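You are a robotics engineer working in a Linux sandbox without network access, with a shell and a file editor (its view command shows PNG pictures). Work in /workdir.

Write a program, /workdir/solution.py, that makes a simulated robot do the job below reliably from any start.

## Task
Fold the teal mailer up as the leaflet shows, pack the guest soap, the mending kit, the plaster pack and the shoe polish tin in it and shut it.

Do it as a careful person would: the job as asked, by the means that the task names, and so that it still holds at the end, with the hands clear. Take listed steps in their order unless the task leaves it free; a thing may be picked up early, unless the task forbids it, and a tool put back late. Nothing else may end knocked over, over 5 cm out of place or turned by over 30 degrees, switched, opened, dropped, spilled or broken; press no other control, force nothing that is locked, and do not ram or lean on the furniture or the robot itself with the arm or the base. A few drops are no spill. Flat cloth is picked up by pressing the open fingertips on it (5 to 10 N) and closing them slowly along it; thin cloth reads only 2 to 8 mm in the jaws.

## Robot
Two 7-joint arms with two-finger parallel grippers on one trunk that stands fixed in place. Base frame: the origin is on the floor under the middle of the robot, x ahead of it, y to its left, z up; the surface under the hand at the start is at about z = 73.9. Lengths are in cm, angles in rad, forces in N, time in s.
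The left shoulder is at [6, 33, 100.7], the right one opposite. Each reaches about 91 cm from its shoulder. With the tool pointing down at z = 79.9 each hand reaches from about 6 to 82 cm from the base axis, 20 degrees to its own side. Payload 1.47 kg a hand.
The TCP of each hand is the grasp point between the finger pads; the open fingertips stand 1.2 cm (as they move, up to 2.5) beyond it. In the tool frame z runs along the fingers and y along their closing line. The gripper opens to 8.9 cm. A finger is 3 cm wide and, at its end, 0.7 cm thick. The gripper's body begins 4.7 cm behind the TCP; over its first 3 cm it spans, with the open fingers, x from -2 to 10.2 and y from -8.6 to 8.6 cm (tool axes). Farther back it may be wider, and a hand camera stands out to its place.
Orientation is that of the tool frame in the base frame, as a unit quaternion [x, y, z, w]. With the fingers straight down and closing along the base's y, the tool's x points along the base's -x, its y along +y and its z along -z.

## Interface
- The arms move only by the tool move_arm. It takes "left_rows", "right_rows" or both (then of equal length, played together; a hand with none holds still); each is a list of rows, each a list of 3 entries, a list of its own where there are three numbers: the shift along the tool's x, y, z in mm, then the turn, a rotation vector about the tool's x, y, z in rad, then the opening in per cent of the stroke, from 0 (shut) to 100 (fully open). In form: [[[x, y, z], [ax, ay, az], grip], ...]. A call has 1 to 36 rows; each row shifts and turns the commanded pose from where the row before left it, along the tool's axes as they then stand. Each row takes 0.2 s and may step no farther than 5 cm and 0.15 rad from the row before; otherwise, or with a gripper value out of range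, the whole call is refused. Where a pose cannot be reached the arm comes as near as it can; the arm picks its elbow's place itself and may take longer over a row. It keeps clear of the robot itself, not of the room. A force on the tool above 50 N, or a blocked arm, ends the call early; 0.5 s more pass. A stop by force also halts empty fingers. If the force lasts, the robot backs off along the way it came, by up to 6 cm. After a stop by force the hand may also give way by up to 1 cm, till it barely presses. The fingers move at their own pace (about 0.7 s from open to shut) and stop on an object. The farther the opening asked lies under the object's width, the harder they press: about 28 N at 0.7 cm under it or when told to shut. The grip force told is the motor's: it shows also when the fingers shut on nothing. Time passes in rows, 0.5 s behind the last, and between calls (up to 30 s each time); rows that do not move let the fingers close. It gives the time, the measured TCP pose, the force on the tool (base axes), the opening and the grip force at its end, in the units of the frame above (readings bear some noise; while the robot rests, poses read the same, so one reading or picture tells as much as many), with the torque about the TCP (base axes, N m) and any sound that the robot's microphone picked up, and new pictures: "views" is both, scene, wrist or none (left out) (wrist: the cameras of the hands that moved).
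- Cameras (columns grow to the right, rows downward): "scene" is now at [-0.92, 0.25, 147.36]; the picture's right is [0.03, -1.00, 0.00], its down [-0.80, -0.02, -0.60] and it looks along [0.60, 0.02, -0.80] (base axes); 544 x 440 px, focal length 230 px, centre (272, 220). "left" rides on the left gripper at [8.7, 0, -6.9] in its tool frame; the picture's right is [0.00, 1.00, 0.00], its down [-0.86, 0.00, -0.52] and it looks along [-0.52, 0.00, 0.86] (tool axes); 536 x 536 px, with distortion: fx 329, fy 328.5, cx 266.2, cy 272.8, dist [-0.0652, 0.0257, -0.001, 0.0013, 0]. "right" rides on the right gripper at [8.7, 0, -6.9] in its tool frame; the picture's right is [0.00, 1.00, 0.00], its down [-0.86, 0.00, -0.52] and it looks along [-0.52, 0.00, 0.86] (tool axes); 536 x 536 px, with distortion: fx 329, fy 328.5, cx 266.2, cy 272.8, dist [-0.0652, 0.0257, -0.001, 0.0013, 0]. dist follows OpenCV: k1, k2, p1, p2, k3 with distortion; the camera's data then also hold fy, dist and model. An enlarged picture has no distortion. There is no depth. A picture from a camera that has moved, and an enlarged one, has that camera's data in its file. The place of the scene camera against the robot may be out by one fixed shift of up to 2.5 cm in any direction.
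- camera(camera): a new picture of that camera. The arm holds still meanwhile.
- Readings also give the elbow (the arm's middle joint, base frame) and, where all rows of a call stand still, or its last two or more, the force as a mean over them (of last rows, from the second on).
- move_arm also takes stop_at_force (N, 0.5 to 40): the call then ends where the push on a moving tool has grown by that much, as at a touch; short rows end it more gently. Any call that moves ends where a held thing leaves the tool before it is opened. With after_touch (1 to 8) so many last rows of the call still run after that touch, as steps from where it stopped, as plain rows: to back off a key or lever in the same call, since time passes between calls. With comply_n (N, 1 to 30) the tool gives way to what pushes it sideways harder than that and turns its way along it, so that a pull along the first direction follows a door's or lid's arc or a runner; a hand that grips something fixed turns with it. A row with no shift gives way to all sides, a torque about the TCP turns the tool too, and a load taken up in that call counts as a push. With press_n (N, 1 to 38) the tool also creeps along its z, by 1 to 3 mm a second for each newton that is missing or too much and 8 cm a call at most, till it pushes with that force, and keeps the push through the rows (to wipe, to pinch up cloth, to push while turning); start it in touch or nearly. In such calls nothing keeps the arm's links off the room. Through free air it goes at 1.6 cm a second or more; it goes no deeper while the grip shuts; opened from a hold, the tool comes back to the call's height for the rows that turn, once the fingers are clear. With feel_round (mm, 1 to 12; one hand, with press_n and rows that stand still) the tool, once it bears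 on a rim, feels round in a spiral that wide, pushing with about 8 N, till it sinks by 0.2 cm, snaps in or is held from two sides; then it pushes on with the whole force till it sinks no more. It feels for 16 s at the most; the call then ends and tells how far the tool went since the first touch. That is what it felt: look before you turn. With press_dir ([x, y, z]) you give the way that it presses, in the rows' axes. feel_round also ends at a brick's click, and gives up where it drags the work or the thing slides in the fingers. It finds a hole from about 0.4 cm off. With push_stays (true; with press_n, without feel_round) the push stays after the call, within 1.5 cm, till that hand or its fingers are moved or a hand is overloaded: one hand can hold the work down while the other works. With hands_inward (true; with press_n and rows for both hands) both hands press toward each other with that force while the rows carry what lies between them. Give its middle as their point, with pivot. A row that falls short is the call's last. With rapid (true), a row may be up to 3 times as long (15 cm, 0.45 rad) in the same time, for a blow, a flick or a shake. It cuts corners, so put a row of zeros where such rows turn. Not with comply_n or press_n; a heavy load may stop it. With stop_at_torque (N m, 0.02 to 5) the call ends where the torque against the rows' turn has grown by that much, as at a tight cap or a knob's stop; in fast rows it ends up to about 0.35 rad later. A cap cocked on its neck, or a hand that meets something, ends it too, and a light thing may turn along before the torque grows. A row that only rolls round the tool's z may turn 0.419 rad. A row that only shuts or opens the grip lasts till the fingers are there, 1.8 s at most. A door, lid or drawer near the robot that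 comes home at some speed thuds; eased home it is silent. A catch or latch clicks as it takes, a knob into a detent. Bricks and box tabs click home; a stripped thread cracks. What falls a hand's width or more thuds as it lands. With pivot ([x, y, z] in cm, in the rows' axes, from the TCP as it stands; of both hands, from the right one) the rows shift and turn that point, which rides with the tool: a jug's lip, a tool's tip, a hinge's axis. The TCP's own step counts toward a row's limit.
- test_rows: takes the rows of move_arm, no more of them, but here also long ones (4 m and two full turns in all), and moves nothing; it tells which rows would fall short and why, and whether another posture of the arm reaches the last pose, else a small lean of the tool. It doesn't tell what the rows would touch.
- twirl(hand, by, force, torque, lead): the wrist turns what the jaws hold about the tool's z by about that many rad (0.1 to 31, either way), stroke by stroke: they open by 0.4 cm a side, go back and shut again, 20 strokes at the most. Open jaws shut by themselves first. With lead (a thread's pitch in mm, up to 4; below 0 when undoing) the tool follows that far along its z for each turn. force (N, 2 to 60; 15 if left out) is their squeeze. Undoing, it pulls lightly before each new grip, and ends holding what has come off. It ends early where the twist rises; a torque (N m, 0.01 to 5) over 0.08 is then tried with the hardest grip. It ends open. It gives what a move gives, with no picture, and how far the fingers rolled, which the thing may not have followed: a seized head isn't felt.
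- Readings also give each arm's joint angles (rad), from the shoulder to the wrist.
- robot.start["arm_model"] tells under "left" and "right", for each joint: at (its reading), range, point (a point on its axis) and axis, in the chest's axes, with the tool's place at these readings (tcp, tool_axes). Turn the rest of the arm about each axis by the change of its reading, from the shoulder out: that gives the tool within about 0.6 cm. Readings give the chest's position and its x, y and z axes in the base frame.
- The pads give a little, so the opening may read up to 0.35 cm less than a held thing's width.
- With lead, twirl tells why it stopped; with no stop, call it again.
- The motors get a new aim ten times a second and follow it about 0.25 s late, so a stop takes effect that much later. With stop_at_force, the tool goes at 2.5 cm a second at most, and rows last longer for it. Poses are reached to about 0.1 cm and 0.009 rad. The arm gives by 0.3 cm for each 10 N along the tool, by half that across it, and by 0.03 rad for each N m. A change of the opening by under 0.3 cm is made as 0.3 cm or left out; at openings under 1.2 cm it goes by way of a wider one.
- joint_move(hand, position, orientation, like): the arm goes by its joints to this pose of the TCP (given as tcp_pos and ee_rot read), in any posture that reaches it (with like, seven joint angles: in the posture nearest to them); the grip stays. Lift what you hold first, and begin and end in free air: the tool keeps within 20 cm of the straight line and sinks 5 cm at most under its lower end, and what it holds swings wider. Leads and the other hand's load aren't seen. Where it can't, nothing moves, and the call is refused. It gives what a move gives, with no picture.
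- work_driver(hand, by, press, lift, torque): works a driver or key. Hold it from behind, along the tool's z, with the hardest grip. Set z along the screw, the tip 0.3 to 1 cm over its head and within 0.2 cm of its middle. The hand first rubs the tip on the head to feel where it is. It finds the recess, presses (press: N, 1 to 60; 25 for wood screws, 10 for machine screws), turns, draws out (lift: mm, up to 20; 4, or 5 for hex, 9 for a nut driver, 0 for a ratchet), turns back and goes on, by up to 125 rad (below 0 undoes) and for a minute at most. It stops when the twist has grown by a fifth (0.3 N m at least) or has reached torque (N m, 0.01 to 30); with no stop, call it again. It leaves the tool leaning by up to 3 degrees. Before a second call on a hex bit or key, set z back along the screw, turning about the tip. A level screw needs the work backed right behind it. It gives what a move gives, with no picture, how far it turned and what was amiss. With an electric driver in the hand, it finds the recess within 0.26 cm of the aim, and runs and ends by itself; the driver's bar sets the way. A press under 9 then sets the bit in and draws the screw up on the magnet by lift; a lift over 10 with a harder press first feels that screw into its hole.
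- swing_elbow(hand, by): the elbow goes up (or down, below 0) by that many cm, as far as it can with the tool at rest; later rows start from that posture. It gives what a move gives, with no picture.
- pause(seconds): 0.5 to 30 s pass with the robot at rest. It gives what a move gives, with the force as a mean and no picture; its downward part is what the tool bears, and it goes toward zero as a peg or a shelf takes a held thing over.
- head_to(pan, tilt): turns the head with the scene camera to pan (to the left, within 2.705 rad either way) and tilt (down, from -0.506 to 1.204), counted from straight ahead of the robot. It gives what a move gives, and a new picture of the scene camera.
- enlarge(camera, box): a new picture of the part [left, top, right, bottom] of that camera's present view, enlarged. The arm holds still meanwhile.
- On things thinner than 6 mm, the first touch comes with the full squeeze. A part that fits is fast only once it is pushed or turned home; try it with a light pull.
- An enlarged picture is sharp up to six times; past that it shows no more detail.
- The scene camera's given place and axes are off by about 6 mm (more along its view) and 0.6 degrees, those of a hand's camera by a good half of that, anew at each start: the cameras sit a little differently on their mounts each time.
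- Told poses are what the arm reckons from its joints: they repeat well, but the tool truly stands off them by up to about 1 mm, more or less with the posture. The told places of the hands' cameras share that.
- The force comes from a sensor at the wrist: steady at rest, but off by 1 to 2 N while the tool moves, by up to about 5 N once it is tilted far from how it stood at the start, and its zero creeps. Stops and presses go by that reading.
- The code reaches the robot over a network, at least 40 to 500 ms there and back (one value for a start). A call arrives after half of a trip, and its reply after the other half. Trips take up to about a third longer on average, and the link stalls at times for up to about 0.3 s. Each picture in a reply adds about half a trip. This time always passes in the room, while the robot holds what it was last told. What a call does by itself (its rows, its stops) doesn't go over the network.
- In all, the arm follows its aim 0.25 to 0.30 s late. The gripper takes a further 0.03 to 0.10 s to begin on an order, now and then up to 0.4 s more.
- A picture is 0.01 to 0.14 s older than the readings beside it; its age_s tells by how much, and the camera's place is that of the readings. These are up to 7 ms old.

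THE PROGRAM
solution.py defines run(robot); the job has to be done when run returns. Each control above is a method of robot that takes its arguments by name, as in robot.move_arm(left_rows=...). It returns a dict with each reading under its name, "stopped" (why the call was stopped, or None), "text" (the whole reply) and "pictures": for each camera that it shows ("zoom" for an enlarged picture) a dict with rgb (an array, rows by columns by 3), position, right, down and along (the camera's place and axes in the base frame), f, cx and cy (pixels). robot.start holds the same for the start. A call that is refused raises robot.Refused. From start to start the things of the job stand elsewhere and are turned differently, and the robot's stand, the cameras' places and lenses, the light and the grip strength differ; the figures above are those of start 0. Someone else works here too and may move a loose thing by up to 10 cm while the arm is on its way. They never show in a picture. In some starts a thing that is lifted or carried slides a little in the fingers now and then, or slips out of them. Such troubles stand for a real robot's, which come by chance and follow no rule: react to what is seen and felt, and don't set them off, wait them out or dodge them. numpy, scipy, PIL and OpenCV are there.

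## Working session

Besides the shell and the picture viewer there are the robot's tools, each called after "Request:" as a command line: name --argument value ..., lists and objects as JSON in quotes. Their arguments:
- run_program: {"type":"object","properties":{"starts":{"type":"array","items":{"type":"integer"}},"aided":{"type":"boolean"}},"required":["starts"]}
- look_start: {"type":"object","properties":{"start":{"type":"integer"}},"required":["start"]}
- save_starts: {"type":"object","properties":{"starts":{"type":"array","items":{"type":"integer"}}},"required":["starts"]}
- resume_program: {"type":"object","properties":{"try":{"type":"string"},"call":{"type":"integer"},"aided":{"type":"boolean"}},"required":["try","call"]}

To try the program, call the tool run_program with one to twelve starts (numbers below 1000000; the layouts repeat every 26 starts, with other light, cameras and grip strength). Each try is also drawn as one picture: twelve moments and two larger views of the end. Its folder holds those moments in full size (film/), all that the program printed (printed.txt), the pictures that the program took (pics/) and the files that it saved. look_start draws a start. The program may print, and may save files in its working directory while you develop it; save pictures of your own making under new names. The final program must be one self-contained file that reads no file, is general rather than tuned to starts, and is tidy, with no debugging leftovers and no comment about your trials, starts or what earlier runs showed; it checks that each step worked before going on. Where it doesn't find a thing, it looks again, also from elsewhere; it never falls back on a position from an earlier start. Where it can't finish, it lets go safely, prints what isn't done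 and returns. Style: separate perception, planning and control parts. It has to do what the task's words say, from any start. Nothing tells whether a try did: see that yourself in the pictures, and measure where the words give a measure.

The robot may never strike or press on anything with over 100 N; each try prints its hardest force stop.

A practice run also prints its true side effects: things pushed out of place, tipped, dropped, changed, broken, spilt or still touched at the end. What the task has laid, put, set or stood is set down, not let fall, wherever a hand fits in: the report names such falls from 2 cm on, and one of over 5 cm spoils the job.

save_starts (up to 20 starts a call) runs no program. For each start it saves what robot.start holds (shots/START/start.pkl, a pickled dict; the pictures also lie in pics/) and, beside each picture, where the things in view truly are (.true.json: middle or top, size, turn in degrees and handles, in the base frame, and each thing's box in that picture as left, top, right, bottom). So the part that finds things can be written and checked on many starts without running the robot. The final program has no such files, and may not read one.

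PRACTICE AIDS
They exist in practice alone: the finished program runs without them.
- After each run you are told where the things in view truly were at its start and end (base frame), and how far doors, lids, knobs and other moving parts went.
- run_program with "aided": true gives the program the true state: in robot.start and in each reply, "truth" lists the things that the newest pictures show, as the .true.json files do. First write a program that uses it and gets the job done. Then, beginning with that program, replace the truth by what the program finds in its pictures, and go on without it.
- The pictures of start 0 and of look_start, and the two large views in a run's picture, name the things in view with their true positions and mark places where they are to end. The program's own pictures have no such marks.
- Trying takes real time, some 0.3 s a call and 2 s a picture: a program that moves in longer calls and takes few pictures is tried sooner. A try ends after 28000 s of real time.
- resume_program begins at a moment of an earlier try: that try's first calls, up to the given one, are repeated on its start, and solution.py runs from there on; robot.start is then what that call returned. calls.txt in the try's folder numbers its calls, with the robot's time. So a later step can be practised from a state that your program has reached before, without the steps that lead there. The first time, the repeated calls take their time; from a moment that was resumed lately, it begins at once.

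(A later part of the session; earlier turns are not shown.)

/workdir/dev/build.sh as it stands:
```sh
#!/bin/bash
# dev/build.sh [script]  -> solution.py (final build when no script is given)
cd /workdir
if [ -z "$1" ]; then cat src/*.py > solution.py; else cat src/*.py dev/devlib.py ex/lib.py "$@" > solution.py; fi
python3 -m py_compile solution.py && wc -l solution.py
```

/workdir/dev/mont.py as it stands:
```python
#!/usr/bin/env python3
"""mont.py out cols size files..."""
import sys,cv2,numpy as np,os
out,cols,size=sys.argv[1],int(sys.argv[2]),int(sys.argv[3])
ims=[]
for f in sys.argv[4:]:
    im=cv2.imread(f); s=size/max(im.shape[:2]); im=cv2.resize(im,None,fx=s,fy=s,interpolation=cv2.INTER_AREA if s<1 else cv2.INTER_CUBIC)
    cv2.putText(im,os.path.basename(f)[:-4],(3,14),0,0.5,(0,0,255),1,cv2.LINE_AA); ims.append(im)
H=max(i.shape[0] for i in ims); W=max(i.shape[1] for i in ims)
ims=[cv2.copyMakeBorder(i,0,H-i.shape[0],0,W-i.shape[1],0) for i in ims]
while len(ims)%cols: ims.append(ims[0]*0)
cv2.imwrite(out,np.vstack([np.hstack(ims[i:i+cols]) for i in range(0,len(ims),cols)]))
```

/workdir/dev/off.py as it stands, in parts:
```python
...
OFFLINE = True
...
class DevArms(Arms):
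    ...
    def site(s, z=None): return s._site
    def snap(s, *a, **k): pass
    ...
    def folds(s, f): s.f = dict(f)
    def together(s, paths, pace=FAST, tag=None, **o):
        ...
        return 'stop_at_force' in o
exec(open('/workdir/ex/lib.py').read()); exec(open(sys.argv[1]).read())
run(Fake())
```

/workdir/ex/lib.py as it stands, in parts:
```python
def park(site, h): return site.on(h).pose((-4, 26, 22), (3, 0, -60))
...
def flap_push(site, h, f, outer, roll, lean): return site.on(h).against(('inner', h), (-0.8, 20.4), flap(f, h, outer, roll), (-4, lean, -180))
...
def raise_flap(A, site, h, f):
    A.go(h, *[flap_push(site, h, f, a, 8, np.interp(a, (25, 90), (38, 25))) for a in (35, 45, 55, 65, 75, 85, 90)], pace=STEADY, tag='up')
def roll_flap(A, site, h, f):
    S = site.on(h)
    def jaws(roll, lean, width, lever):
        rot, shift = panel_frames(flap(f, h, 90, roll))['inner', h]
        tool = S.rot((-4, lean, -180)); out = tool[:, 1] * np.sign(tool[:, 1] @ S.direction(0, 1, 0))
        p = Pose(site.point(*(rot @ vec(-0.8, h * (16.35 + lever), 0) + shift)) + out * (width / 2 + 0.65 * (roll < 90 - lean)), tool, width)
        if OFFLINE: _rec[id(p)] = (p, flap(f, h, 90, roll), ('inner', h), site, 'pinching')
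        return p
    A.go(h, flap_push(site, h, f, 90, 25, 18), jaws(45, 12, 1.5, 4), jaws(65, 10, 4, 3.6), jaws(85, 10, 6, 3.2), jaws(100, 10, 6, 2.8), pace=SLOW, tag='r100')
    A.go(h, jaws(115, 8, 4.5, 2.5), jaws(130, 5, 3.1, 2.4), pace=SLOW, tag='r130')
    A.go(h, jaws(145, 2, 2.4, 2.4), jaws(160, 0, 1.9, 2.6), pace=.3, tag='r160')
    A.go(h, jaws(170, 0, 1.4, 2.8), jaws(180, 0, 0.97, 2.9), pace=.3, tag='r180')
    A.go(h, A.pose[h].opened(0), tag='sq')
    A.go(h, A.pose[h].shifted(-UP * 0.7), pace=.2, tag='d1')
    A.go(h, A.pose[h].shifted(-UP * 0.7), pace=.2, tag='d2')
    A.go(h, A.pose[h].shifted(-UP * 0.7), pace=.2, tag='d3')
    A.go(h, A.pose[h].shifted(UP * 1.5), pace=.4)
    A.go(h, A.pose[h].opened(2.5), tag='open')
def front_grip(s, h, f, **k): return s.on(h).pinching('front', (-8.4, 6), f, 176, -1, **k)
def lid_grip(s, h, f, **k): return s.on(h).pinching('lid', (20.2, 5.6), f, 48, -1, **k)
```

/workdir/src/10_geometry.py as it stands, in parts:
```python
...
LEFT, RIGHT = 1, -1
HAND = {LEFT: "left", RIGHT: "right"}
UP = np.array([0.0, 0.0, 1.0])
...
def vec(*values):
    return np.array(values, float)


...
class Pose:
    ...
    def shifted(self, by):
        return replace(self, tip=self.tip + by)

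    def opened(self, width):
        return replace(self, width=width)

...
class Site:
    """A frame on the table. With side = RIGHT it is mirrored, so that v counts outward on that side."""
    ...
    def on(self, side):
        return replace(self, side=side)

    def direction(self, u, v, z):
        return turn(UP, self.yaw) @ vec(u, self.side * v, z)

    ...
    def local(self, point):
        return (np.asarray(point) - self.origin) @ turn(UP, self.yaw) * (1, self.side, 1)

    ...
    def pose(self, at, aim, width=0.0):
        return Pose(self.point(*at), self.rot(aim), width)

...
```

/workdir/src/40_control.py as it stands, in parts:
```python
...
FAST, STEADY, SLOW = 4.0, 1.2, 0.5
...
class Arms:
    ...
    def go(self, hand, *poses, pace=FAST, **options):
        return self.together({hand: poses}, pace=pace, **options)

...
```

```bash
cd /workdir
python3 - <<'EOF'
s=open('/workdir/ex/lib.py').read()
a=s.index("    A.go(h, A.pose[h].shifted(-UP * 0.7), pace=.2, tag='d1')"); b=s.index("def front_grip")
s=s[:a]+s[b:]
s+='''def ear_grip(s, h, width=0.0, z=1.3): return s.on(h).pose((0.4, 9.24, z), (-14, 0, -180), width)
'''
open('/workdir/ex/lib.py','w').write(s)
EOF
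cat > ex/e3.py <<'EOF'
def run(robot):
    A = DevArms(robot); site = Site(vec(52, 0, 74 if OFFLINE else 73.9), 0); f = {'front': 88, 'back': 90, ('outer', LEFT): 40, **{(n, h): 86 for n in ('front ear', 'back ear') for h in HAND}}; A.folds(f)
    if OFFLINE: A.together({LEFT: [park(site, LEFT), lid_grip(site, LEFT, f)], RIGHT: [park(site, RIGHT), front_grip(site, RIGHT, f)]})
    for h in HAND: A.pose[h] = A.pose[h].opened(0)
    f['front'] = 81
    A.go(RIGHT, front_grip(site, RIGHT, f), front_grip(site, RIGHT, f, width=3), front_grip(site, RIGHT, f, width=3, back=6), site.on(RIGHT).pose((-5, 12, 11), (-8, 5, -90), 4), ear_grip(site, RIGHT, 4, 9).shifted(site.direction(-2, 0, 0)), tag='Roff')
    f['back'] = 83
    A.together({LEFT: [lid_grip(site, LEFT, f)], RIGHT: [ear_grip(site, RIGHT, 4, 1.9)]}, pace=STEADY, tag='at')
    A.go(RIGHT, ear_grip(site, RIGHT, 2, 1.9), ear_grip(site, RIGHT, 1, 1.9), ear_grip(site, RIGHT, 0, 1.9), ear_grip(site, RIGHT, 0, 1.9), tag='pinch')
    A.go(LEFT, lid_grip(site, LEFT, f, width=5), lid_grip(site, LEFT, f, width=5, back=9), tag='Loff')
    for z in (1.4, 0.9, 0.5): A.go(RIGHT, ear_grip(site, RIGHT, 0, z), pace=.25, tag=f'z{z}')
    f['back'] = f['front'] = 90; A.folds(f)
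    p = flap_push(site, LEFT, f, 25, 4, 38)
    A.go(LEFT, site.pose((0, 27, 20), (0, 30, -150)), p.shifted(site.direction(0, 5, 6)), p.shifted(site.direction(0, 4, 0)), p, tag='under')
    raise_flap(A, site, LEFT, f); roll_flap(A, site, LEFT, f)
    A.snap(vec(52, 0, 79), 16)
    A.go(LEFT, A.pose[LEFT].opened(3), tag='open')
EOF
python3 dev/off.py ex/e3.py 52 && dev/build.sh ex/e3.py
```

```text
-         l.finger/wingL:-0.1@1 l.finger/tuck:-0.1@1 l.tip/tuck:-0.1@1 r.tip/front earR:-0.1@1 l.tip/wingL:-0.1@1 l.link/tuck:0.1@1
Roff      l.finger/wingL:-0.1@3 l.finger/tuck:-0.1@3 l.tip/tuck:-0.1@3 l.link/tuck:0.1@0 l.tip/wingL:0.5@0
at       r[ SING0.33] l.finger/tuck:-0.1@0 l.finger/wingL:-0.1@0 l.tip/tuck:-0.1@0 l.link/tuck:0.0@0 l.tip/wingL:0.5@0
pinch    r[ SING0.33] l.finger/tuck:-0.1@0 l.finger/wingL:-0.1@0 l.tip/tuck:-0.1@0 r.finger/back earR:-0.1@2 r.finger/front earR:-0.1@2 r.tip/back earR:-0.1@2
Loff      r.finger/back earR:-0.1@0 r.finger/front earR:-0.1@0 r.tip/back earR:-0.1@0 r.link/front earR:-0.1@0 r.tip/front earR:-0.1@0
z1.4     r[ SING0.32] r.finger/back earR:-0.1@0 r.finger/front earR:-0.1@0 r.tip/back earR:-0.1@0 r.link/front earR:-0.1@0 r.tip/front earR:-0.1@0 r.link/back earR:0.5@0
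z0.9     r[ SING0.31] r.finger/front earR:-0.1@0 r.finger/back earR:-0.1@0 r.tip/back earR:-0.1@0 r.link/front earR:-0.1@0 r.tip/front earR:-0.1@0 r.link/back earR:0.1@0
z0.5     r[ SING0.30] r.finger/back earR:-0.1@0 r.finger/front earR:-0.1@0 r.tip/floor:-0.1@0 r.tip/outerR:-0.1@0 r.tip/back earR:-0.1@0 r.link/front earR:-0.1@0
under    l[ J7:0.04 JUMP1.6] r.finger/back earR:-0.1@0 r.finger/front earR:-0.1@0 r.tip/floor:-0.1@0 r.tip/outerR:-0.1@0 r.link/front earR:-0.1@0 l.finger/innerL:-0.1@3
up       l[ J7:0.15] r.finger/back earR:-0.1@0 r.finger/front earR:-0.1@0 l.finger/innerL:-0.1@0 r.tip/floor:-0.1@0 r.tip/outerR:-0.1@0 r.link/front earR:-0.1@0
r100      r.finger/back earR:-0.1@0 r.finger/front earR:-0.1@0 r.tip/floor:-0.1@0 r.tip/outerR:-0.1@0 r.link/front earR:-0.1@0 r.tip/back earR:-0.1@0
r130      r.finger/back earR:-0.1@0 r.finger/front earR:-0.1@0 r.tip/floor:-0.1@0 r.tip/outerR:-0.1@0 r.link/front earR:-0.1@0 r.tip/back earR:-0.1@0
r160      r.finger/back earR:-0.1@0 r.finger/front earR:-0.1@0 r.tip/floor:-0.1@0 r.tip/outerR:-0.1@0 r.link/front earR:-0.1@0 r.tip/back earR:-0.1@0
r180      r.finger/back earR:-0.1@0 r.finger/front earR:-0.1@0 r.tip/floor:-0.1@0 r.tip/outerR:-0.1@0 r.link/front earR:-0.1@0 r.tip/back earR:-0.1@0
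sq        r.finger/back earR:-0.1@0 r.finger/front earR:-0.1@0 l.tip/front earL:-0.1@0 l.finger/topL:-0.1@0 l.finger/outerL:-0.1@0 r.tip/floor:-0.1@0
open      r.finger/back earR:-0.1@0 r.finger/front earR:-0.1@0 r.tip/floor:-0.1@0 r.tip/outerR:-0.1@0 r.link/front earR:-0.1@0 r.tip/back earR:-0.1@0
418 solution.py
```

```bash
cd /workdir && sed -i 's/, 1\.9)/, 2.4)/g; s/for z in (1.4, 0.9, 0.5)/for z in (1.9, 1.5, 1.1)/' ex/e3.py && sed -i 's/(-14, 0, -180)/(-11, 0, -180)/' ex/lib.py && dev/build.sh ex/e3.py
```

```text
418 solution.py
```

Request:
resume_program --try "021_start0" --call 53 --aided true

```text
start 0: the program crashed; ended at 187 s after 13 calls; force stops 0; side effects: guest mailer right front ear is still touched; guest mailer right back ear is still touched; guest mailer left side is still touched; guest mailer left inner is still touched; picture: runs/022_start0/film.png
truly, at the start (base frame, cm): teal mailer middle [50.1, 3.7, 74.0], turned -86.0 degrees; guest soap middle [52.0, 36.0, 74.8], turned 112.0 degrees; teal mailer inside top [50.5, 3.7, 74.2], turned -86.0 degrees; mending kit middle [61.9, 24.0, 74.7], turned 136.0 degrees; plaster pack middle [44.0, -29.6, 74.7], turned -74.0 degrees; shoe polish tin middle [64.4, -31.6, 74.7], turned -98.0 degrees; teal mailer left inner wall middle [48.8, 23.0, 74.0], turned to 0.0 degrees (shut 90.0, open 0.0); teal mailer left wall top middle [49.0, 19.7, 74.0], turned to 0.0 degrees (shut 90.0, open 0.0); teal mailer left outer wall middle [49.2, 16.3, 74.0], turned to -0.0 degrees (shut 90.0, open 0.0); teal mailer left front ear middle [41.0, 14.7, 74.0], turned to -0.0 degrees (shut 90.0, open 0.0); teal mailer left back ear middle [57.6, 15.9, 74.0], turned to 0.0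 degrees (shut 90.0, open 0.0); teal mailer left lid wing middle [66.1, 15.5, 74.0], turned to 0.0 degrees (shut 90.0, open 0.0); teal mailer front wall middle [41.7, 3.1, 74.0], turned to 0.0 degrees (shut 90.0, open 0.0); teal mailer right front ear middle [42.7, -8.5, 74.0], turned to -0.0 degrees (shut 90.0, open 0.0); teal mailer back wall middle [58.6, 4.3, 74.0], turned to -0.0 degrees (shut 90.0, open 0.0); teal mailer right wall top middle [51.3, -12.3, 74.0], turned to 0.0 degrees (shut 90.0, open 0.0)
truly, at the end (base frame, cm): teal mailer middle [52.2, 0.1, 74.0], turned -90.0 degrees; guest soap middle [52.0, 36.0, 74.8], turned 112.0 degrees; teal mailer inside top [52.6, 0.1, 74.2], turned -90.0 degrees; mending kit middle [61.9, 24.0, 74.7], turned 136.0 degrees; plaster pack middle [44.0, -29.6, 74.7], turned -74.0 degrees; shoe polish tin middle [64.4, -31.6, 74.7], turned -98.0 degrees; teal mailer left wall top middle [52.2, 9.5, 80.1], turned to 90.6 degrees (shut 90.0, open 0.0); teal mailer left inner wall middle [52.2, 7.9, 77.4], turned to 67.0 degrees (shut 90.0, open 0.0); teal mailer right back ear middle [55.3, -9.1, 77.1], turned to 90.3 degrees (shut 90.0, open 0.0); teal mailer left outer wall middle [52.2, 9.8, 77.1], turned to 89.0 degrees (shut 90.0, open 0.0); teal mailer right front ear middle [48.8, -9.1, 77.2], turned to 90.3 degrees (shut 90.0, open 0.0); teal mailer left front ear middle [48.9, 9.4, 77.2], turned to 89.9 degrees (shut 90.0, open 0.0); teal mailer left back ear middle [55.4, 9.4, 77.1], turned to 89.4 degrees (shut 90.0, open 0.0); teal mailer right outer wall middle [52.1, -12.5, 74.0], turned to 0.6 degrees (shut 90.0, open 0.0); teal mailer right wall top middle [52.1, -15.9, 74.1], turned to 0.3 degrees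 (shut 90.0, open 0.0); teal mailer right lid wing middle [58.1, -10.6, 85.4], turned to -0.4 degrees (shut 90.0, open 0.0)
truly, parts that move: teal mailer left inner wall turns from 90 (shut) to 0 (open) degrees: 0 at the start, 0 to 67 on the way, 67 at the end; teal mailer left wall top turns from 90 (shut) to 0 (open) degrees: 0 at the start, 0 to 90.6 on the way, 90.6 at the end; teal mailer left outer wall turns from 90 (shut) to 0 (open) degrees: -0 at the start, -0 to 89.9 on the way, 89 at the end; teal mailer left front ear turns from 90 (shut) to 0 (open) degrees: -0 at the start, -9.7 to 172 on the way, 89.9 at the end; teal mailer left back ear turns from 90 (shut) to 0 (open) degrees: 0 at the start, -0.7 to 162.7 on the way, 89.4 at the end; teal mailer left lid wing turns from 90 (shut) to 0 (open) degrees: 0 at the start, 0 to 0 on the way, -0 at the end; teal mailer front wall turns from 90 (shut) to 0 (open) degrees: 0 at the start, 0 to 88.7 on the way, 83.1 at the end; teal mailer right front ear turns from 90 (shut) to 0 (open) degrees: -0 at the start, -9.7 to 171.2 on the way, 90.3 at the end
Roff t162 lF[0,0,6]w0.32 rF[0,1,1]w3.88 M[52.0,0.1,74.0]y0t0 B=89 F=78 LID=2 lBE=83 rBE=85 rFE=88
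at t164 lF[0,0,4]w0.28 rF[0,1,0]w3.88 M[52.0,0.4,74.0]y0t0 B=83 F=78 rBE=85 rFE=88
pinch t166 lF[0,0,4]w0.28 rF[0,3,2]w0.32 M[52.0,0.3,74.0]y0t0 B=83 F=78 rBE=88 rFE=88
Loff t168 lF[0,1,0]w5.00 rF[0,0,4]w0.32 M[52.2,0.1,74.0]y-1t0 B=83 F=78 rBE=89 rFE=89
z1.9 t169 lF[0,1,0]w5.00 rF[-4,-2,13]w0.32 M[52.2,0.1,74.0]y-1t0 B=83 F=78 rBE=90 rFE=90
z1.5 t170 lF[0,1,0]w5.00 rF[-7,-2,20]w0.32 M[52.2,0.1,74.0]y-1t0 B=83 F=78 rBE=92 rFE=92
z1.1 t172 lF[0,1,0]w5.00 rF[-6,-2,20]w0.32 M[52.2,0.1,74.0]y-1t0 B=85 F=82 rBE=91 rFE=91
under t176 lF[1,0,0]w0.00 rF[-4,-1,18]w0.32 M[52.2,0.1,74.0]y0t0 B=86 F=83 lOUT=39 rBE=91 rFE=91
up t179 lF[0,1,0]w0.00 rF[-4,-1,18]w0.32 M[52.2,0.1,74.0]y0t0 B=86 lFE=90 lIN=4 lOUT=90 lTOP=5 rBE=91 rFE=91
r100 t183 lF[1,0,3]w6.00 rF[-3,-1,18]w0.32 M[52.2,0.1,74.0]y0t0 lBE=89 lFE=90 lIN=12 lOUT=85 lTOP=89 rBE=91 rFE=91
r130 t185 lF[-1,0,4]w3.08 rF[-2,-1,16]w0.32 M[52.2,0.1,74.0]y0t0 lBE=89 lFE=89 lIN=48 lOUT=86 lTOP=79 rBE=91 rFE=91
r160 t187 lF[0,0,0]w1.92 rF[-1,0,2]w0.28 M[52.2,0.1,74.0]y0t0 lBE=89 lFE=90 lIN=67 lOUT=89 lTOP=91 rBE=90 rFE=90 stopped in row 4 (left hand): the held thing left the tool; the commanded pose is now the measured one
Traceback (most recent call last):
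  File "solution.py", line 416, in run
    raise_flap(A, site, LEFT, f); roll_flap(A, site, LEFT, f)
                                  ~~~~~~~~~^^^^^^^^^^^^^^^^^^
  File "solution.py", line 396, in roll_flap
    A.go(h, jaws(145, 2, 2.4, 2.4), jaws(160, 0, 1.9, 2.6), pace=.3, tag='r160')
    ~~~~^^^^^^^^^^^^^^^^^^^^^^^^^^^^^^^^^^^^^^^^^^^^^^^^^^^^^^^^^^^^^^^^^^^^^^^^
  File "solution.py", line 217, in go
    return self.together({hand: poses}, pace=pace, **options)
           ~~~~~~~~~~~~~^^^^^^^^^^^^^^^^^^^^^^^^^^^^^^^^^^^^^
  File "solution.py", line 308, in together
    return super().together(paths, pace=pace, **options)
           ~~~~~~~~~~~~~~~~^^^^^^^^^^^^^^^^^^^^^^^^^^^^^
  File "solution.py", line 236, in together
    raise Setback("an arm stopped short: " + str(self.reply["stopped"] or "out of reach"))
<run_path>.Setback: an arm stopped short: stopped in row 4 (left hand): the held thing left the tool; the commanded pose is now the measured one
```

```bash
cd /workdir && tail -4 runs/022_start0/calls.txt; ls runs/022_start0/film
```

```text
63 179.3 s move_arm
64 183.2 s move_arm
65 184.7 s move_arm
66 186.9 s move_arm
00_62s.png
01_70s.png
02_83s.png
03_89s.png
04_104s.png
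05_109s.png
06_125s.png
07_133s.png
08_149s.png
09_161s.png
10_179s.png
11_187s.png
```

View /workdir/runs/022_start0/film.png

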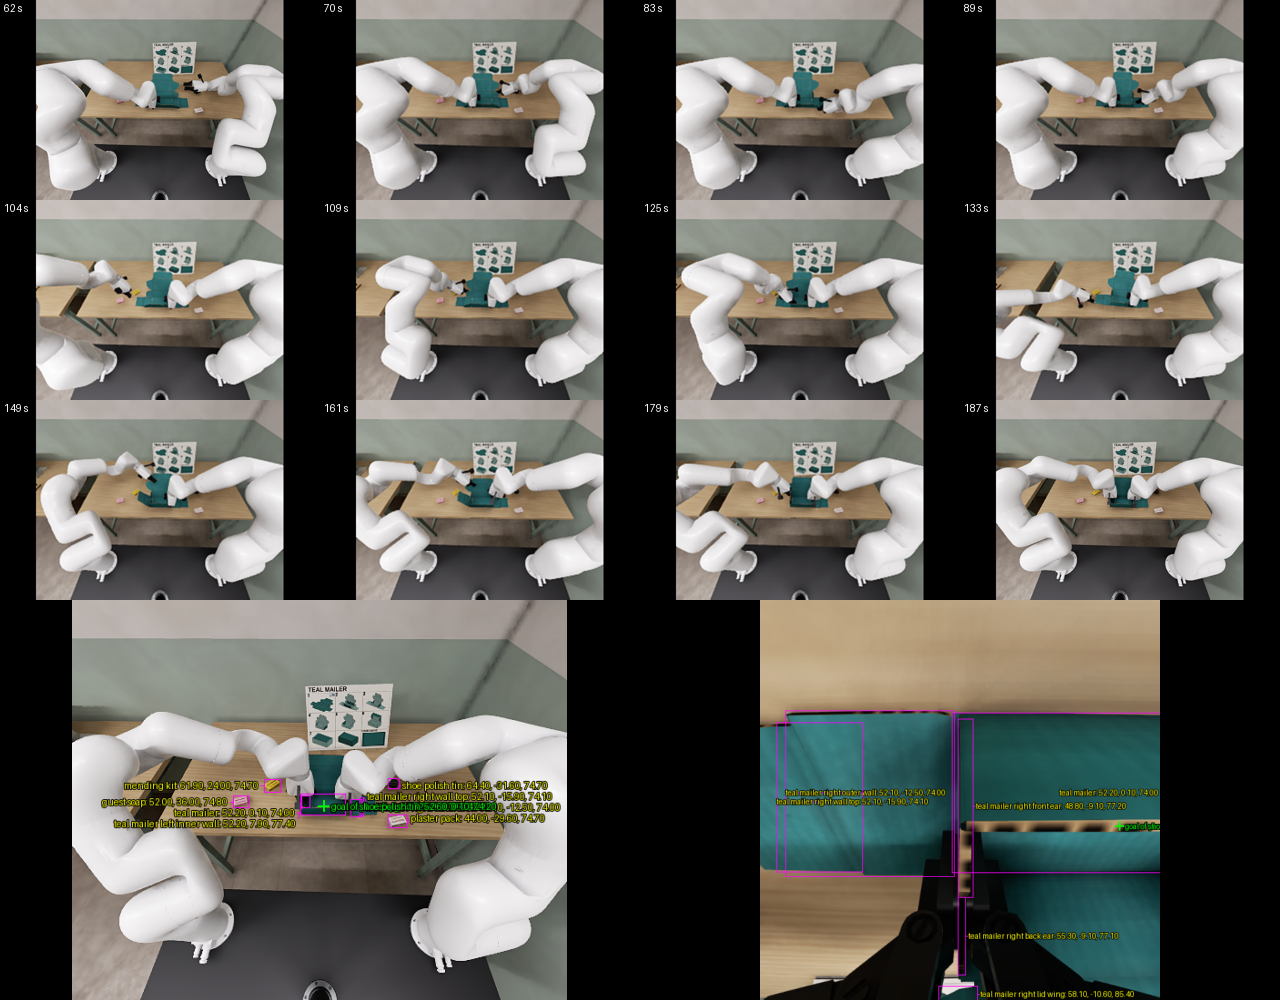

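```bash
cd /workdir && cat > ex/e4.py <<'EOF'
def run(robot):
    A = DevArms(robot); site = Site(vec(52.2, 0.1, 73.9), 0)
    A.pose[RIGHT] = A.pose[RIGHT].opened(0)
    print(site.local(A.pose[LEFT].tip))
    def j(w): return site.pose((-0.8, 9.73 - w / 2, 3.6), (-4, 0, -180), w)
    for w in (1.6, 1.3, 1.0):
        try: A.go(LEFT, j(w), pace=.3, tag=f'w{w}')
        except Setback: pass
    try: A.go(LEFT, A.pose[LEFT].opened(0), tag='sq')
    except Setback: pass
    A.go(LEFT, A.pose[LEFT].opened(3), tag='open')
    A.go(LEFT, A.pose[LEFT].shifted(UP * 8), tag='up')
    A.go(RIGHT, A.pose[RIGHT].opened(3), A.pose[RIGHT].opened(3).shifted(UP * 9), tag='Rup')
    A.together({h: [park(site, h)] for h in HAND}, tag='park')
    A.snap(vec(52, 0, 79), 16)
EOF
dev/build.sh ex/e4.py
```

```text
416 solution.py
```

Request:
resume_program --try "022_start0" --call 66 --aided true

```text
start 0: the program ran to its end; ended at 204 s after 10 calls; force stops 0; side effects: none; picture: runs/023_start0/film.png
truly, at the start (base frame, cm): teal mailer middle [50.1, 3.7, 74.0], turned -86.0 degrees; guest soap middle [52.0, 36.0, 74.8], turned 112.0 degrees; teal mailer inside top [50.5, 3.7, 74.2], turned -86.0 degrees; mending kit middle [61.9, 24.0, 74.7], turned 136.0 degrees; plaster pack middle [44.0, -29.6, 74.7], turned -74.0 degrees; shoe polish tin middle [64.4, -31.6, 74.7], turned -98.0 degrees; teal mailer left inner wall middle [48.8, 23.0, 74.0], turned to 0.0 degrees (shut 90.0, open 0.0); teal mailer left wall top middle [49.0, 19.7, 74.0], turned to 0.0 degrees (shut 90.0, open 0.0); teal mailer left outer wall middle [49.2, 16.3, 74.0], turned to -0.0 degrees (shut 90.0, open 0.0); teal mailer left front ear middle [41.0, 14.7, 74.0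], turned to -0.0 degrees (shut 90.0, open 0.0); teal mailer left back ear middle [57.6, 15.9, 74.0], turned to 0.0 degrees (shut 90.0, open 0.0); teal mailer left lid wing middle [66.1, 15.5, 74.0], turned to 0.0 degrees (shut 90.0, open 0.0); teal mailer front wall middle [41.7, 3.1, 74.0], turned to 0.0 degrees (shut 90.0, open 0.0); teal mailer right front ear middle [42.7, -8.5, 74.0], turned to -0.0 degrees (shut 90.0, open 0.0); teal mailer back wall middle [58.6, 4.3, 74.0], turned to -0.0 degrees (shut 90.0, open 0.0); teal mailer right wall top middle [51.3, -12.3, 74.0], turned to 0.0 degrees (shut 90.0, open 0.0)
truly, at the end (base frame, cm): teal mailer middle [52.4, 0.2, 74.0], turned -91.0 degrees; guest soap middle [52.0, 36.0, 74.8], turned 112.0 degrees; teal mailer inside top [52.8, 0.2, 74.2], turned -91.0 degrees; mending kit middle [61.9, 24.0, 74.7], turned 136.0 degrees; plaster pack middle [44.0, -29.6, 74.7], turned -74.0 degrees; shoe polish tin middle [64.4, -31.6, 74.7], turned -98.0 degrees; teal mailer left inner wall middle [52.6, 11.1, 81.0], turned to 44.3 degrees (shut 90.0, open 0.0); teal mailer left wall top middle [52.7, 13.6, 79.1], turned to 51.5 degrees (shut 90.0, open 0.0); teal mailer right lid wing middle [61.1, -10.6, 84.8], turned to -0.4 degrees (shut 90.0, open 0.0); teal mailer left lid wing middle [61.6, 10.7, 84.8], turned to -0.0 degrees (shut 90.0, open 0.0); teal mailer right inner wall middle [51.9, -19.1, 74.1], turned to 0.1 degrees (shut 90.0, open 0.0); teal mailer right wall top middle [52.0, -15.8, 74.1], turned to 0.3 degrees (shut 90.0, open 0.0); teal mailer left outer wall middle [52.6, 11.8, 76.4], turned to 50.3 degrees (shut 90.0, open 0.0); teal mailer left front ear middle [48.9, 9.7, 77.3], turned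 to 88.0 degrees (shut 90.0, open 0.0); teal mailer right front ear middle [48.5, -9.0, 77.3], turned to 88.1 degrees (shut 90.0, open 0.0); teal mailer right back ear middle [56.2, -9.3, 77.5], turned to 85.6 degrees (shut 90.0, open 0.0)
truly, parts that move: teal mailer left inner wall turns from 90 (shut) to 0 (open) degrees: 0 at the start, 0 to 78 on the way, 44.3 at the end; teal mailer left wall top turns from 90 (shut) to 0 (open) degrees: 0 at the start, 0 to 90.6 on the way, 51.5 at the end; teal mailer left outer wall turns from 90 (shut) to 0 (open) degrees: -0 at the start, -0 to 89.9 on the way, 50.3 at the end; teal mailer left front ear turns from 90 (shut) to 0 (open) degrees: -0 at the start, -0 to 90.4 on the way, 88 at the end; teal mailer left back ear turns from 90 (shut) to 0 (open) degrees: 0 at the start, 0 to 89.4 on the way, 83.1 at the end; teal mailer left lid wing turns from 90 (shut) to 0 (open) degrees: 0 at the start, 0 to 0 on the way, -0 at the end; teal mailer front wall turns from 90 (shut) to 0 (open) degrees: 0 at the start, 0 to 88 on the way, 83.1 at the end; teal mailer right front ear turns from 90 (shut) to 0 (open) degrees: -0 at the start, -0 to 91.5 on the way, 88.1 at the end
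[-1.1  8.9  3.9]
w1.6 t189 lF[-3,3,7]w1.68 rF[1,-2,1]w0.32 M[52.3,0.1,74.0]y-1t0 lBE=89 lFE=90 lIN=73 lOUT=89 lTOP=90 rBE=90 rFE=90
w1.3 t190 lF[-3,1,5]w1.68 rF[1,-2,2]w0.32 M[52.4,0.1,74.0]y-1t0 lBE=89 lFE=90 lIN=74 lOUT=89 lTOP=90 rBE=90 rFE=90
w1.0 t192 lF[-2,0,4]w1.64 rF[1,-1,1]w0.32 M[52.3,0.1,74.0]y-1t0 lBE=89 lFE=89 lIN=76 lOUT=89 lTOP=88 rBE=90 rFE=90
sq t193 lF[-3,2,6]w1.60 rF[2,-1,0]w0.32 M[52.4,0.1,74.0]y-1t0 lBE=89 lFE=89 lIN=78 lOUT=89 lTOP=87 rBE=90 rFE=90
open t195 lF[0,0,1]w3.04 rF[-1,1,1]w0.32 M[52.3,0.3,74.0]y-1t0 lBE=89 lFE=89 lIN=69 lOUT=88 lTOP=82 rBE=89 rFE=89
up t197 lF[0,0,0]w3.04 rF[0,0,1]w0.32 M[52.4,0.2,74.0]y-1t0 B=87 lIN=44 lTOP=52 rBE=89 rFE=89
Rup t198 lF[0,1,0]w3.04 rF[0,0,0]w3.00 M[52.4,0.2,74.0]y-1t0 lBE=83 lFE=88 lIN=44 lOUT=50 lTOP=52 rBE=86 rFE=88
park t203 lF[0,0,0]w0.00 rF[1,0,0]w0.00 M[52.4,0.2,74.0]y-1t0 lFE=88 lIN=44 lOUT=50 lTOP=52 rBE=86 rFE=88
```

```bash
cd /workdir && cat > ex/e4.py <<'EOF'
def run(robot):
    A = DevArms(robot); site = Site(vec(52.2, 0.1, 73.9), 0)
    A.pose[RIGHT] = A.pose[RIGHT].opened(0)
    def go(*a, **k):
        try: A.go(*a, **k)
        except Setback: pass
    def j(w, z): return site.pose((-0.8, 9.75 - w / 2, z), (-4, 0, -180), w)
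    go(LEFT, j(2.9, 1.4), pace=.4, tag='deep')
    for w in (2.5, 2.1, 1.7, 1.3, 1.0):
        go(LEFT, j(w, 1.4 + (2.9 - w) * .12), pace=.3, tag=f'w{w}'); print(A.reply['left_grip_force'])
    go(LEFT, A.pose[LEFT].opened(0), tag='sq')
    go(LEFT, A.pose[LEFT].shifted(-UP * .6), pace=.2, tag='down')
    go(LEFT, A.pose[LEFT].opened(3), tag='open')
    go(LEFT, A.pose[LEFT].shifted(UP * 8), tag='up')
    go(RIGHT, A.pose[RIGHT].opened(3), A.pose[RIGHT].opened(3).shifted(UP * 9), tag='Rup')
    A.together({h: [park(site, h)] for h in HAND}, tag='park')
    A.snap(vec(52, 0, 79), 16)
EOF
dev/build.sh ex/e4.py
```

```text
418 solution.py
```

Request:
resume_program --try "022_start0" --call 66 --aided true

```text
start 0: the program ran to its end; ended at 211 s after 14 calls; force stops 0; side effects: none; picture: runs/024_start0/film.png
truly, at the start (base frame, cm): teal mailer middle [50.1, 3.7, 74.0], turned -86.0 degrees; guest soap middle [52.0, 36.0, 74.8], turned 112.0 degrees; teal mailer inside top [50.5, 3.7, 74.2], turned -86.0 degrees; mending kit middle [61.9, 24.0, 74.7], turned 136.0 degrees; plaster pack middle [44.0, -29.6, 74.7], turned -74.0 degrees; shoe polish tin middle [64.4, -31.6, 74.7], turned -98.0 degrees; teal mailer left inner wall middle [48.8, 23.0, 74.0], turned to 0.0 degrees (shut 90.0, open 0.0); teal mailer left wall top middle [49.0, 19.7, 74.0], turned to 0.0 degrees (shut 90.0, open 0.0); teal mailer left outer wall middle [49.2, 16.3, 74.0], turned to -0.0 degrees (shut 90.0, open 0.0); teal mailer left front ear middle [41.0, 14.7, 74.0], turned to -0.0 degrees (shut 90.0, open 0.0); teal mailer left back ear middle [57.6, 15.9, 74.0], turned to 0.0 degrees (shut 90.0, open 0.0); teal mailer left lid wing middle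 [66.1, 15.5, 74.0], turned to 0.0 degrees (shut 90.0, open 0.0); teal mailer front wall middle [41.7, 3.1, 74.0], turned to 0.0 degrees (shut 90.0, open 0.0); teal mailer right front ear middle [42.7, -8.5, 74.0], turned to -0.0 degrees (shut 90.0, open 0.0); teal mailer back wall middle [58.6, 4.3, 74.0], turned to -0.0 degrees (shut 90.0, open 0.0); teal mailer right wall top middle [51.3, -12.3, 74.0], turned to 0.0 degrees (shut 90.0, open 0.0)
truly, at the end (base frame, cm): teal mailer middle [52.2, 0.1, 74.0], turned -90.0 degrees; guest soap middle [52.0, 36.0, 74.8], turned 112.0 degrees; teal mailer inside top [52.6, 0.1, 74.2], turned -90.0 degrees; mending kit middle [61.9, 24.0, 74.7], turned 136.0 degrees; plaster pack middle [44.0, -29.6, 74.7], turned -74.0 degrees; shoe polish tin middle [64.4, -31.6, 74.7], turned -98.0 degrees; teal mailer left lid wing middle [58.2, 10.8, 85.4], turned to -0.0 degrees (shut 90.0, open 0.0); teal mailer right lid wing middle [58.2, -10.6, 85.4], turned to -0.4 degrees (shut 90.0, open 0.0); teal mailer left wall top middle [52.1, 9.4, 80.2], turned to 78.0 degrees (shut 90.0, open 0.0); teal mailer right inner wall middle [52.2, -19.2, 74.1], turned to 0.1 degrees (shut 90.0, open 0.0); teal mailer right wall top middle [52.2, -15.9, 74.1], turned to 0.3 degrees (shut 90.0, open 0.0); teal mailer left front ear middle [48.7, 9.4, 77.2], turned to 89.5 degrees (shut 90.0, open 0.0); teal mailer right front ear middle [48.7, -9.2, 77.2], turned to 88.2 degrees (shut 90.0, open 0.0); teal mailer left outer wall middle [52.1, 9.7, 77.1], turned to 89.6 degrees (shut 90.0, open 0.0); teal mailer left inner wall middle [52.1, 9.0, 77.3], turned to 101.2 degrees (shut 90.0, open 0.0); teal mailer right back ear middle [55.4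, -9.3, 77.1], turned to 85.7 degrees (shut 90.0, open 0.0)
truly, parts that move: teal mailer left inner wall turns from 90 (shut) to 0 (open) degrees: 0 at the start, 0 to 103.1 on the way, 101.2 at the end; teal mailer left wall top turns from 90 (shut) to 0 (open) degrees: 0 at the start, 0 to 90.6 on the way, 78 at the end; teal mailer left outer wall turns from 90 (shut) to 0 (open) degrees: -0 at the start, -0 to 89.9 on the way, 89.6 at the end; teal mailer left front ear turns from 90 (shut) to 0 (open) degrees: -0 at the start, -0 to 90.9 on the way, 89.5 at the end; teal mailer left back ear turns from 90 (shut) to 0 (open) degrees: 0 at the start, 0 to 0 on the way, 0 at the end; teal mailer left lid wing turns from 90 (shut) to 0 (open) degrees: 0 at the start, 0 to 0 on the way, -0 at the end; teal mailer front wall turns from 90 (shut) to 0 (open) degrees: 0 at the start, 0 to 83.8 on the way, 83.7 at the end; teal mailer right front ear turns from 90 (shut) to 0 (open) degrees: -0 at the start, -0 to 91.1 on the way, 88.2 at the end
deep t190 lF[-1,2,1]w2.80 rF[0,-1,1]w0.32 M[52.2,0.1,74.0]y-1t0 F=84 lFE=91 lIN=69 lOUT=89 lTOP=90 rBE=90 rFE=90
w2.5 t191 lF[-1,2,0]w2.52 rF[0,-1,1]w0.32 M[52.2,0.1,74.0]y0t0 F=84 lFE=90 lIN=72 lOUT=89 lTOP=90 rBE=91 rFE=91
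2.2
w2.1 t193 lF[-1,1,0]w2.28 rF[0,0,1]w0.32 M[52.2,0.1,74.1]y-1t0 F=84 lFE=89 lIN=78 lOUT=89 lTOP=87 rBE=90 rFE=90
7.0
w1.7 t194 lF[0,0,0]w2.00 rF[0,1,1]w0.32 M[52.3,0.2,74.1]y-1t0 F=84 lFE=89 lIN=87 lOUT=89 lTOP=81 rBE=90 rFE=90
8.4
w1.3 t196 lF[0,1,0]w1.40 rF[0,0,1]w0.32 M[52.2,0.1,74.0]y0t0 lFE=90 lIN=103 lOUT=90 lTOP=76 rBE=90 rFE=90 stopped in row 1 (left hand): the held thing left the tool; the commanded pose is now the measured one
0.2
w1.0 t197 lF[0,1,0]w1.04 rF[0,-1,2]w0.32 M[52.1,0.1,74.1]y0t0 lFE=90 lIN=103 lOUT=90 lTOP=76 rBE=90 rFE=91
0.5
sq t198 lF[0,2,0]w0.92 rF[0,-1,1]w0.32 M[52.1,0.1,74.0]y0t0 lFE=90 lIN=103 lOUT=90 lTOP=77 rBE=91 rFE=91
down t200 lF[-4,4,9]w0.92 rF[0,-1,0]w0.32 M[52.2,0.0,74.0]y0t0 lFE=90 lIN=103 lOUT=90 lTOP=78 rBE=91 rFE=91
open t202 lF[0,0,0]w3.04 rF[0,0,1]w0.32 M[52.1,0.1,74.0]y0t0 F=84 lFE=90 lIN=101 lOUT=90 lTOP=78 rBE=91 rFE=91
up t203 lF[0,1,0]w3.04 rF[0,0,1]w0.32 M[52.2,0.1,74.0]y0t0 lFE=90 lIN=101 lOUT=90 lTOP=78 rBE=91 rFE=91
Rup t205 lF[0,0,0]w3.04 rF[0,0,0]w3.00 M[52.2,0.1,74.0]y0t0 lFE=90 lIN=101 lOUT=90 lTOP=78 rBE=86 rFE=88
park t210 lF[0,0,0]w0.00 rF[1,0,1]w0.00 M[52.2,0.1,74.0]y0t0 lFE=90 lIN=101 lOUT=90 lTOP=78 rBE=86 rFE=88
```

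```bash
cd /workdir && ls runs/024_start0/pics; tail -16 runs/024_start0/calls.txt; cat > ex/e4.py <<'EOF'
def run(robot):
    A = DevArms(robot); site = Site(vec(52.2, 0.1, 73.9), 0)
    def go(*a, **k):
        try: A.go(*a, **k)
        except Setback: pass
    print(list(robot.start.keys()))
    go(RIGHT, site.pose((-1, -1, 9), (-3, -20, -90), 8))
    robot.enlarge(camera='right', box=[100, 0, 436, 336])
    go(LEFT, site.pose((-0.8, 9.3, 12), (-4, 10, -90)), site.pose((-0.8, 9.3, 7.2), (-4, 10, -90)))
    for z in (6.6, 6.2, 5.6, 5.0):
        go(LEFT, site.pose((-0.8, 9.3, z), (-4, 10, -90)), pace=.2, tag=f'z{z}')
    print(A.reply['text'][-300:])
    go(LEFT, site.pose((-0.8, 14, 12), (-4, 10, -90)), tag='off')
    robot.enlarge(camera='right', box=[100, 0, 436, 336])
EOF
dev/build.sh ex/e4.py
```

```text
111_scene.json
111_scene.png
112_zoom.json
112_zoom.png
65 184.7 s move_arm
66 186.9 s move_arm
67 189.7 s move_arm
68 191.2 s move_arm
69 192.8 s move_arm
70 194.4 s move_arm
71 196.1 s move_arm
72 197.2 s move_arm
73 198.4 s move_arm
74 199.8 s move_arm
75 201.9 s move_arm
76 203.1 s move_arm
77 205.2 s move_arm
78 209.9 s move_arm
79 210.1 s camera
80 210.5 s enlarge
415 solution.py
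```

Request:
resume_program --try "024_start0" --call 78 --aided true

```text
start 0: the program ran to its end; ended at 225 s after 9 calls; force stops 0; side effects: none; picture: runs/025_start0/film.png
truly, at the start (base frame, cm): teal mailer middle [50.1, 3.7, 74.0], turned -86.0 degrees; guest soap middle [52.0, 36.0, 74.8], turned 112.0 degrees; teal mailer inside top [50.5, 3.7, 74.2], turned -86.0 degrees; mending kit middle [61.9, 24.0, 74.7], turned 136.0 degrees; plaster pack middle [44.0, -29.6, 74.7], turned -74.0 degrees; shoe polish tin middle [64.4, -31.6, 74.7], turned -98.0 degrees; teal mailer left inner wall middle [48.8, 23.0, 74.0], turned to 0.0 degrees (shut 90.0, open 0.0); teal mailer left wall top middle [49.0, 19.7, 74.0], turned to 0.0 degrees (shut 90.0, open 0.0); teal mailer left outer wall middle [49.2, 16.3, 74.0], turned to -0.0 degrees (shut 90.0, open 0.0); teal mailer left front ear middle [41.0, 14.7, 74.0], turned to -0.0 degrees (shut 90.0, open 0.0); teal mailer left back ear middle [57.6, 15.9, 74.0], turned to 0.0 degrees (shut 90.0, open 0.0); teal mailer left lid wing middle [66.1, 15.5, 74.0], turned to 0.0 degrees (shut 90.0, open 0.0); teal mailer front wall middle [41.7, 3.1, 74.0], turned to 0.0 degrees (shut 90.0, open 0.0); teal mailer right front ear middle [42.7, -8.5, 74.0], turned to -0.0 degrees (shut 90.0, open 0.0); teal mailer back wall middle [58.6, 4.3, 74.0], turned to -0.0 degrees (shut 90.0, open 0.0); teal mailer right wall top middle [51.3, -12.3, 74.0], turned to 0.0 degrees (shut 90.0, open 0.0)
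truly, at the end (base frame, cm): teal mailer middle [52.5, 0.4, 74.0], turned -88.0 degrees; guest soap middle [52.0, 36.0, 74.8], turned 112.0 degrees; teal mailer inside top [52.9, 0.4, 74.2], turned -88.0 degrees; mending kit middle [61.9, 24.0, 74.7], turned 136.0 degrees; plaster pack middle [44.0, -29.6, 74.7], turned -74.0 degrees; shoe polish tin middle [64.4, -31.6, 74.7], turned -98.0 degrees; teal mailer lid middle [58.8, 0.5, 85.3], turned to -4.0 degrees (shut 90.0, open 0.0); teal mailer left lid wing middle [58.6, 11.2, 85.3], turned to -0.0 degrees (shut 90.0, open 0.0); teal mailer front wall middle [47.0, 0.2, 77.0], turned to 87.8 degrees (shut 90.0, open 0.0); teal mailer left wall top middle [52.3, 9.6, 80.2], turned to 82.5 degrees (shut 90.0, open 0.0); teal mailer back wall middle [58.1, 0.5, 77.1], turned to 87.2 degrees (shut 90.0, open 0.0); teal mailer right front ear middle [49.6, -9.1, 77.0], turned to 88.1 degrees (shut 90.0, open 0.0); teal mailer right back ear middle [55.9, -9.0, 77.0], turned to 85.5 degrees (shut 90.0, open 0.0); teal mailer left outer wall middle [52.3, 9.9, 77.1], turned to 89.6 degrees (shut 90.0, open 0.0); teal mailer left inner wall middle [52.3, 9.2, 77.2], turned to 96.7 degrees (shut 90.0, open 0.0); teal mailer left front ear middle [49.1, 9.5, 77.0], turned to 89.5 degrees (shut 90.0, open 0.0)
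truly, parts that move: teal mailer left inner wall turns from 90 (shut) to 0 (open) degrees: 0 at the start, 0 to 103.1 on the way, 96.7 at the end; teal mailer left wall top turns from 90 (shut) to 0 (open) degrees: 0 at the start, 0 to 90.6 on the way, 82.5 at the end; teal mailer left outer wall turns from 90 (shut) to 0 (open) degrees: -0 at the start, -0 to 90.4 on the way, 89.6 at the end; teal mailer left front ear turns from 90 (shut) to 0 (open) degrees: -0 at the start, -0 to 90.9 on the way, 89.5 at the end; teal mailer left back ear turns from 90 (shut) to 0 (open) degrees: 0 at the start, 0 to 90.1 on the way, 90.1 at the end; teal mailer left lid wing turns from 90 (shut) to 0 (open) degrees: 0 at the start, 0 to 0 on the way, -0 at the end; teal mailer front wall turns from 90 (shut) to 0 (open) degrees: 0 at the start, 0 to 87.8 on the way, 87.8 at the end; teal mailer right front ear turns from 90 (shut) to 0 (open) degrees: -0 at the start, -0 to 91.1 on the way, 88.1 at the end
['stopped', 'text', 'time_s', 'left_tcp_pos', 'left_ee_rot', 'left_force', 'left_wrist_torque', 'left_gripper_width', 'left_grip_force', 'left_joint angles', 'left_elbow', 'right_tcp_pos', 'right_ee_rot', 'right_force', 'right_wrist_torque', 'right_gripper_width', 'right_grip_force', 'right_joint angles', 'right_elbow', "left joints allow a turn about the tool's z of", "right joints allow a turn about the tool's z of", 'chest position', 'chest axes', 'head pan, tilt', 'truth', 'pictures', 'arm_model']
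z6.6 t219 lF[0,0,0]w0.00 rF[0,0,1]w8.00 M[52.2,0.1,74.0]y0t0 B=84 F=83 lBE=89 lFE=90 lIN=101 lOUT=90 lTOP=78 rFE=88
z6.2 t220 lF[-2,1,6]w0.00 rF[0,0,1]w8.00 M[52.2,0.1,74.0]y0t0 B=83 F=83 lBE=89 lFE=89 lIN=100 lOUT=90 lTOP=79 rFE=88
z5.6 t222 lF[-6,1,16]w0.00 rF[0,0,1]w8.00 M[52.3,0.1,74.0]y0t0 B=84 F=84 lBE=90 lFE=90 lIN=99 lOUT=90 lTOP=80 rFE=88 heard: click, click
z5.0 t223 lF[-12,,4,30]w0.00 rF[0,0,1]w8.00 M[52.3,0.1,74.0]y0t0 B=86 F=88 LID=-3 lBE=90 lFE=90 lIN=97 lOUT=90 lTOP=82 rFE=88
nt angles: [0.267, 0.321, 0.291, 2.108, 0.367, 0.529, 1.803]
right_elbow: [19.1, -27.81, 126.91]
left joints allow a turn about the tool's z of: [1.571, -5.061]
chest position: [-0.09, 0.02, 100.71]
chest axes: [[1.0, 0.0, 0.0008], [0.0, 1.0, 0.0], [-0.0008, 0.0, 1.0]]
head pan, tilt: [0.026, 0.925]
off t224 lF[0,0,0]w0.00 rF[0,0,1]w8.00 M[52.5,0.4,74.0]y2t0 B=87 F=88 LID=-4 lIN=97 lOUT=90 lTOP=82 rBE=86 rFE=88
```

```bash
cd /workdir && ls runs/025_start0/pics; python3 dev/mont.py /tmp/m.png 3 520 runs/024_start0/pics/112_zoom.png runs/025_start0/pics/*zoom.png
```

```text
113_zoom.json
113_zoom.png
121_zoom.json
121_zoom.png
```

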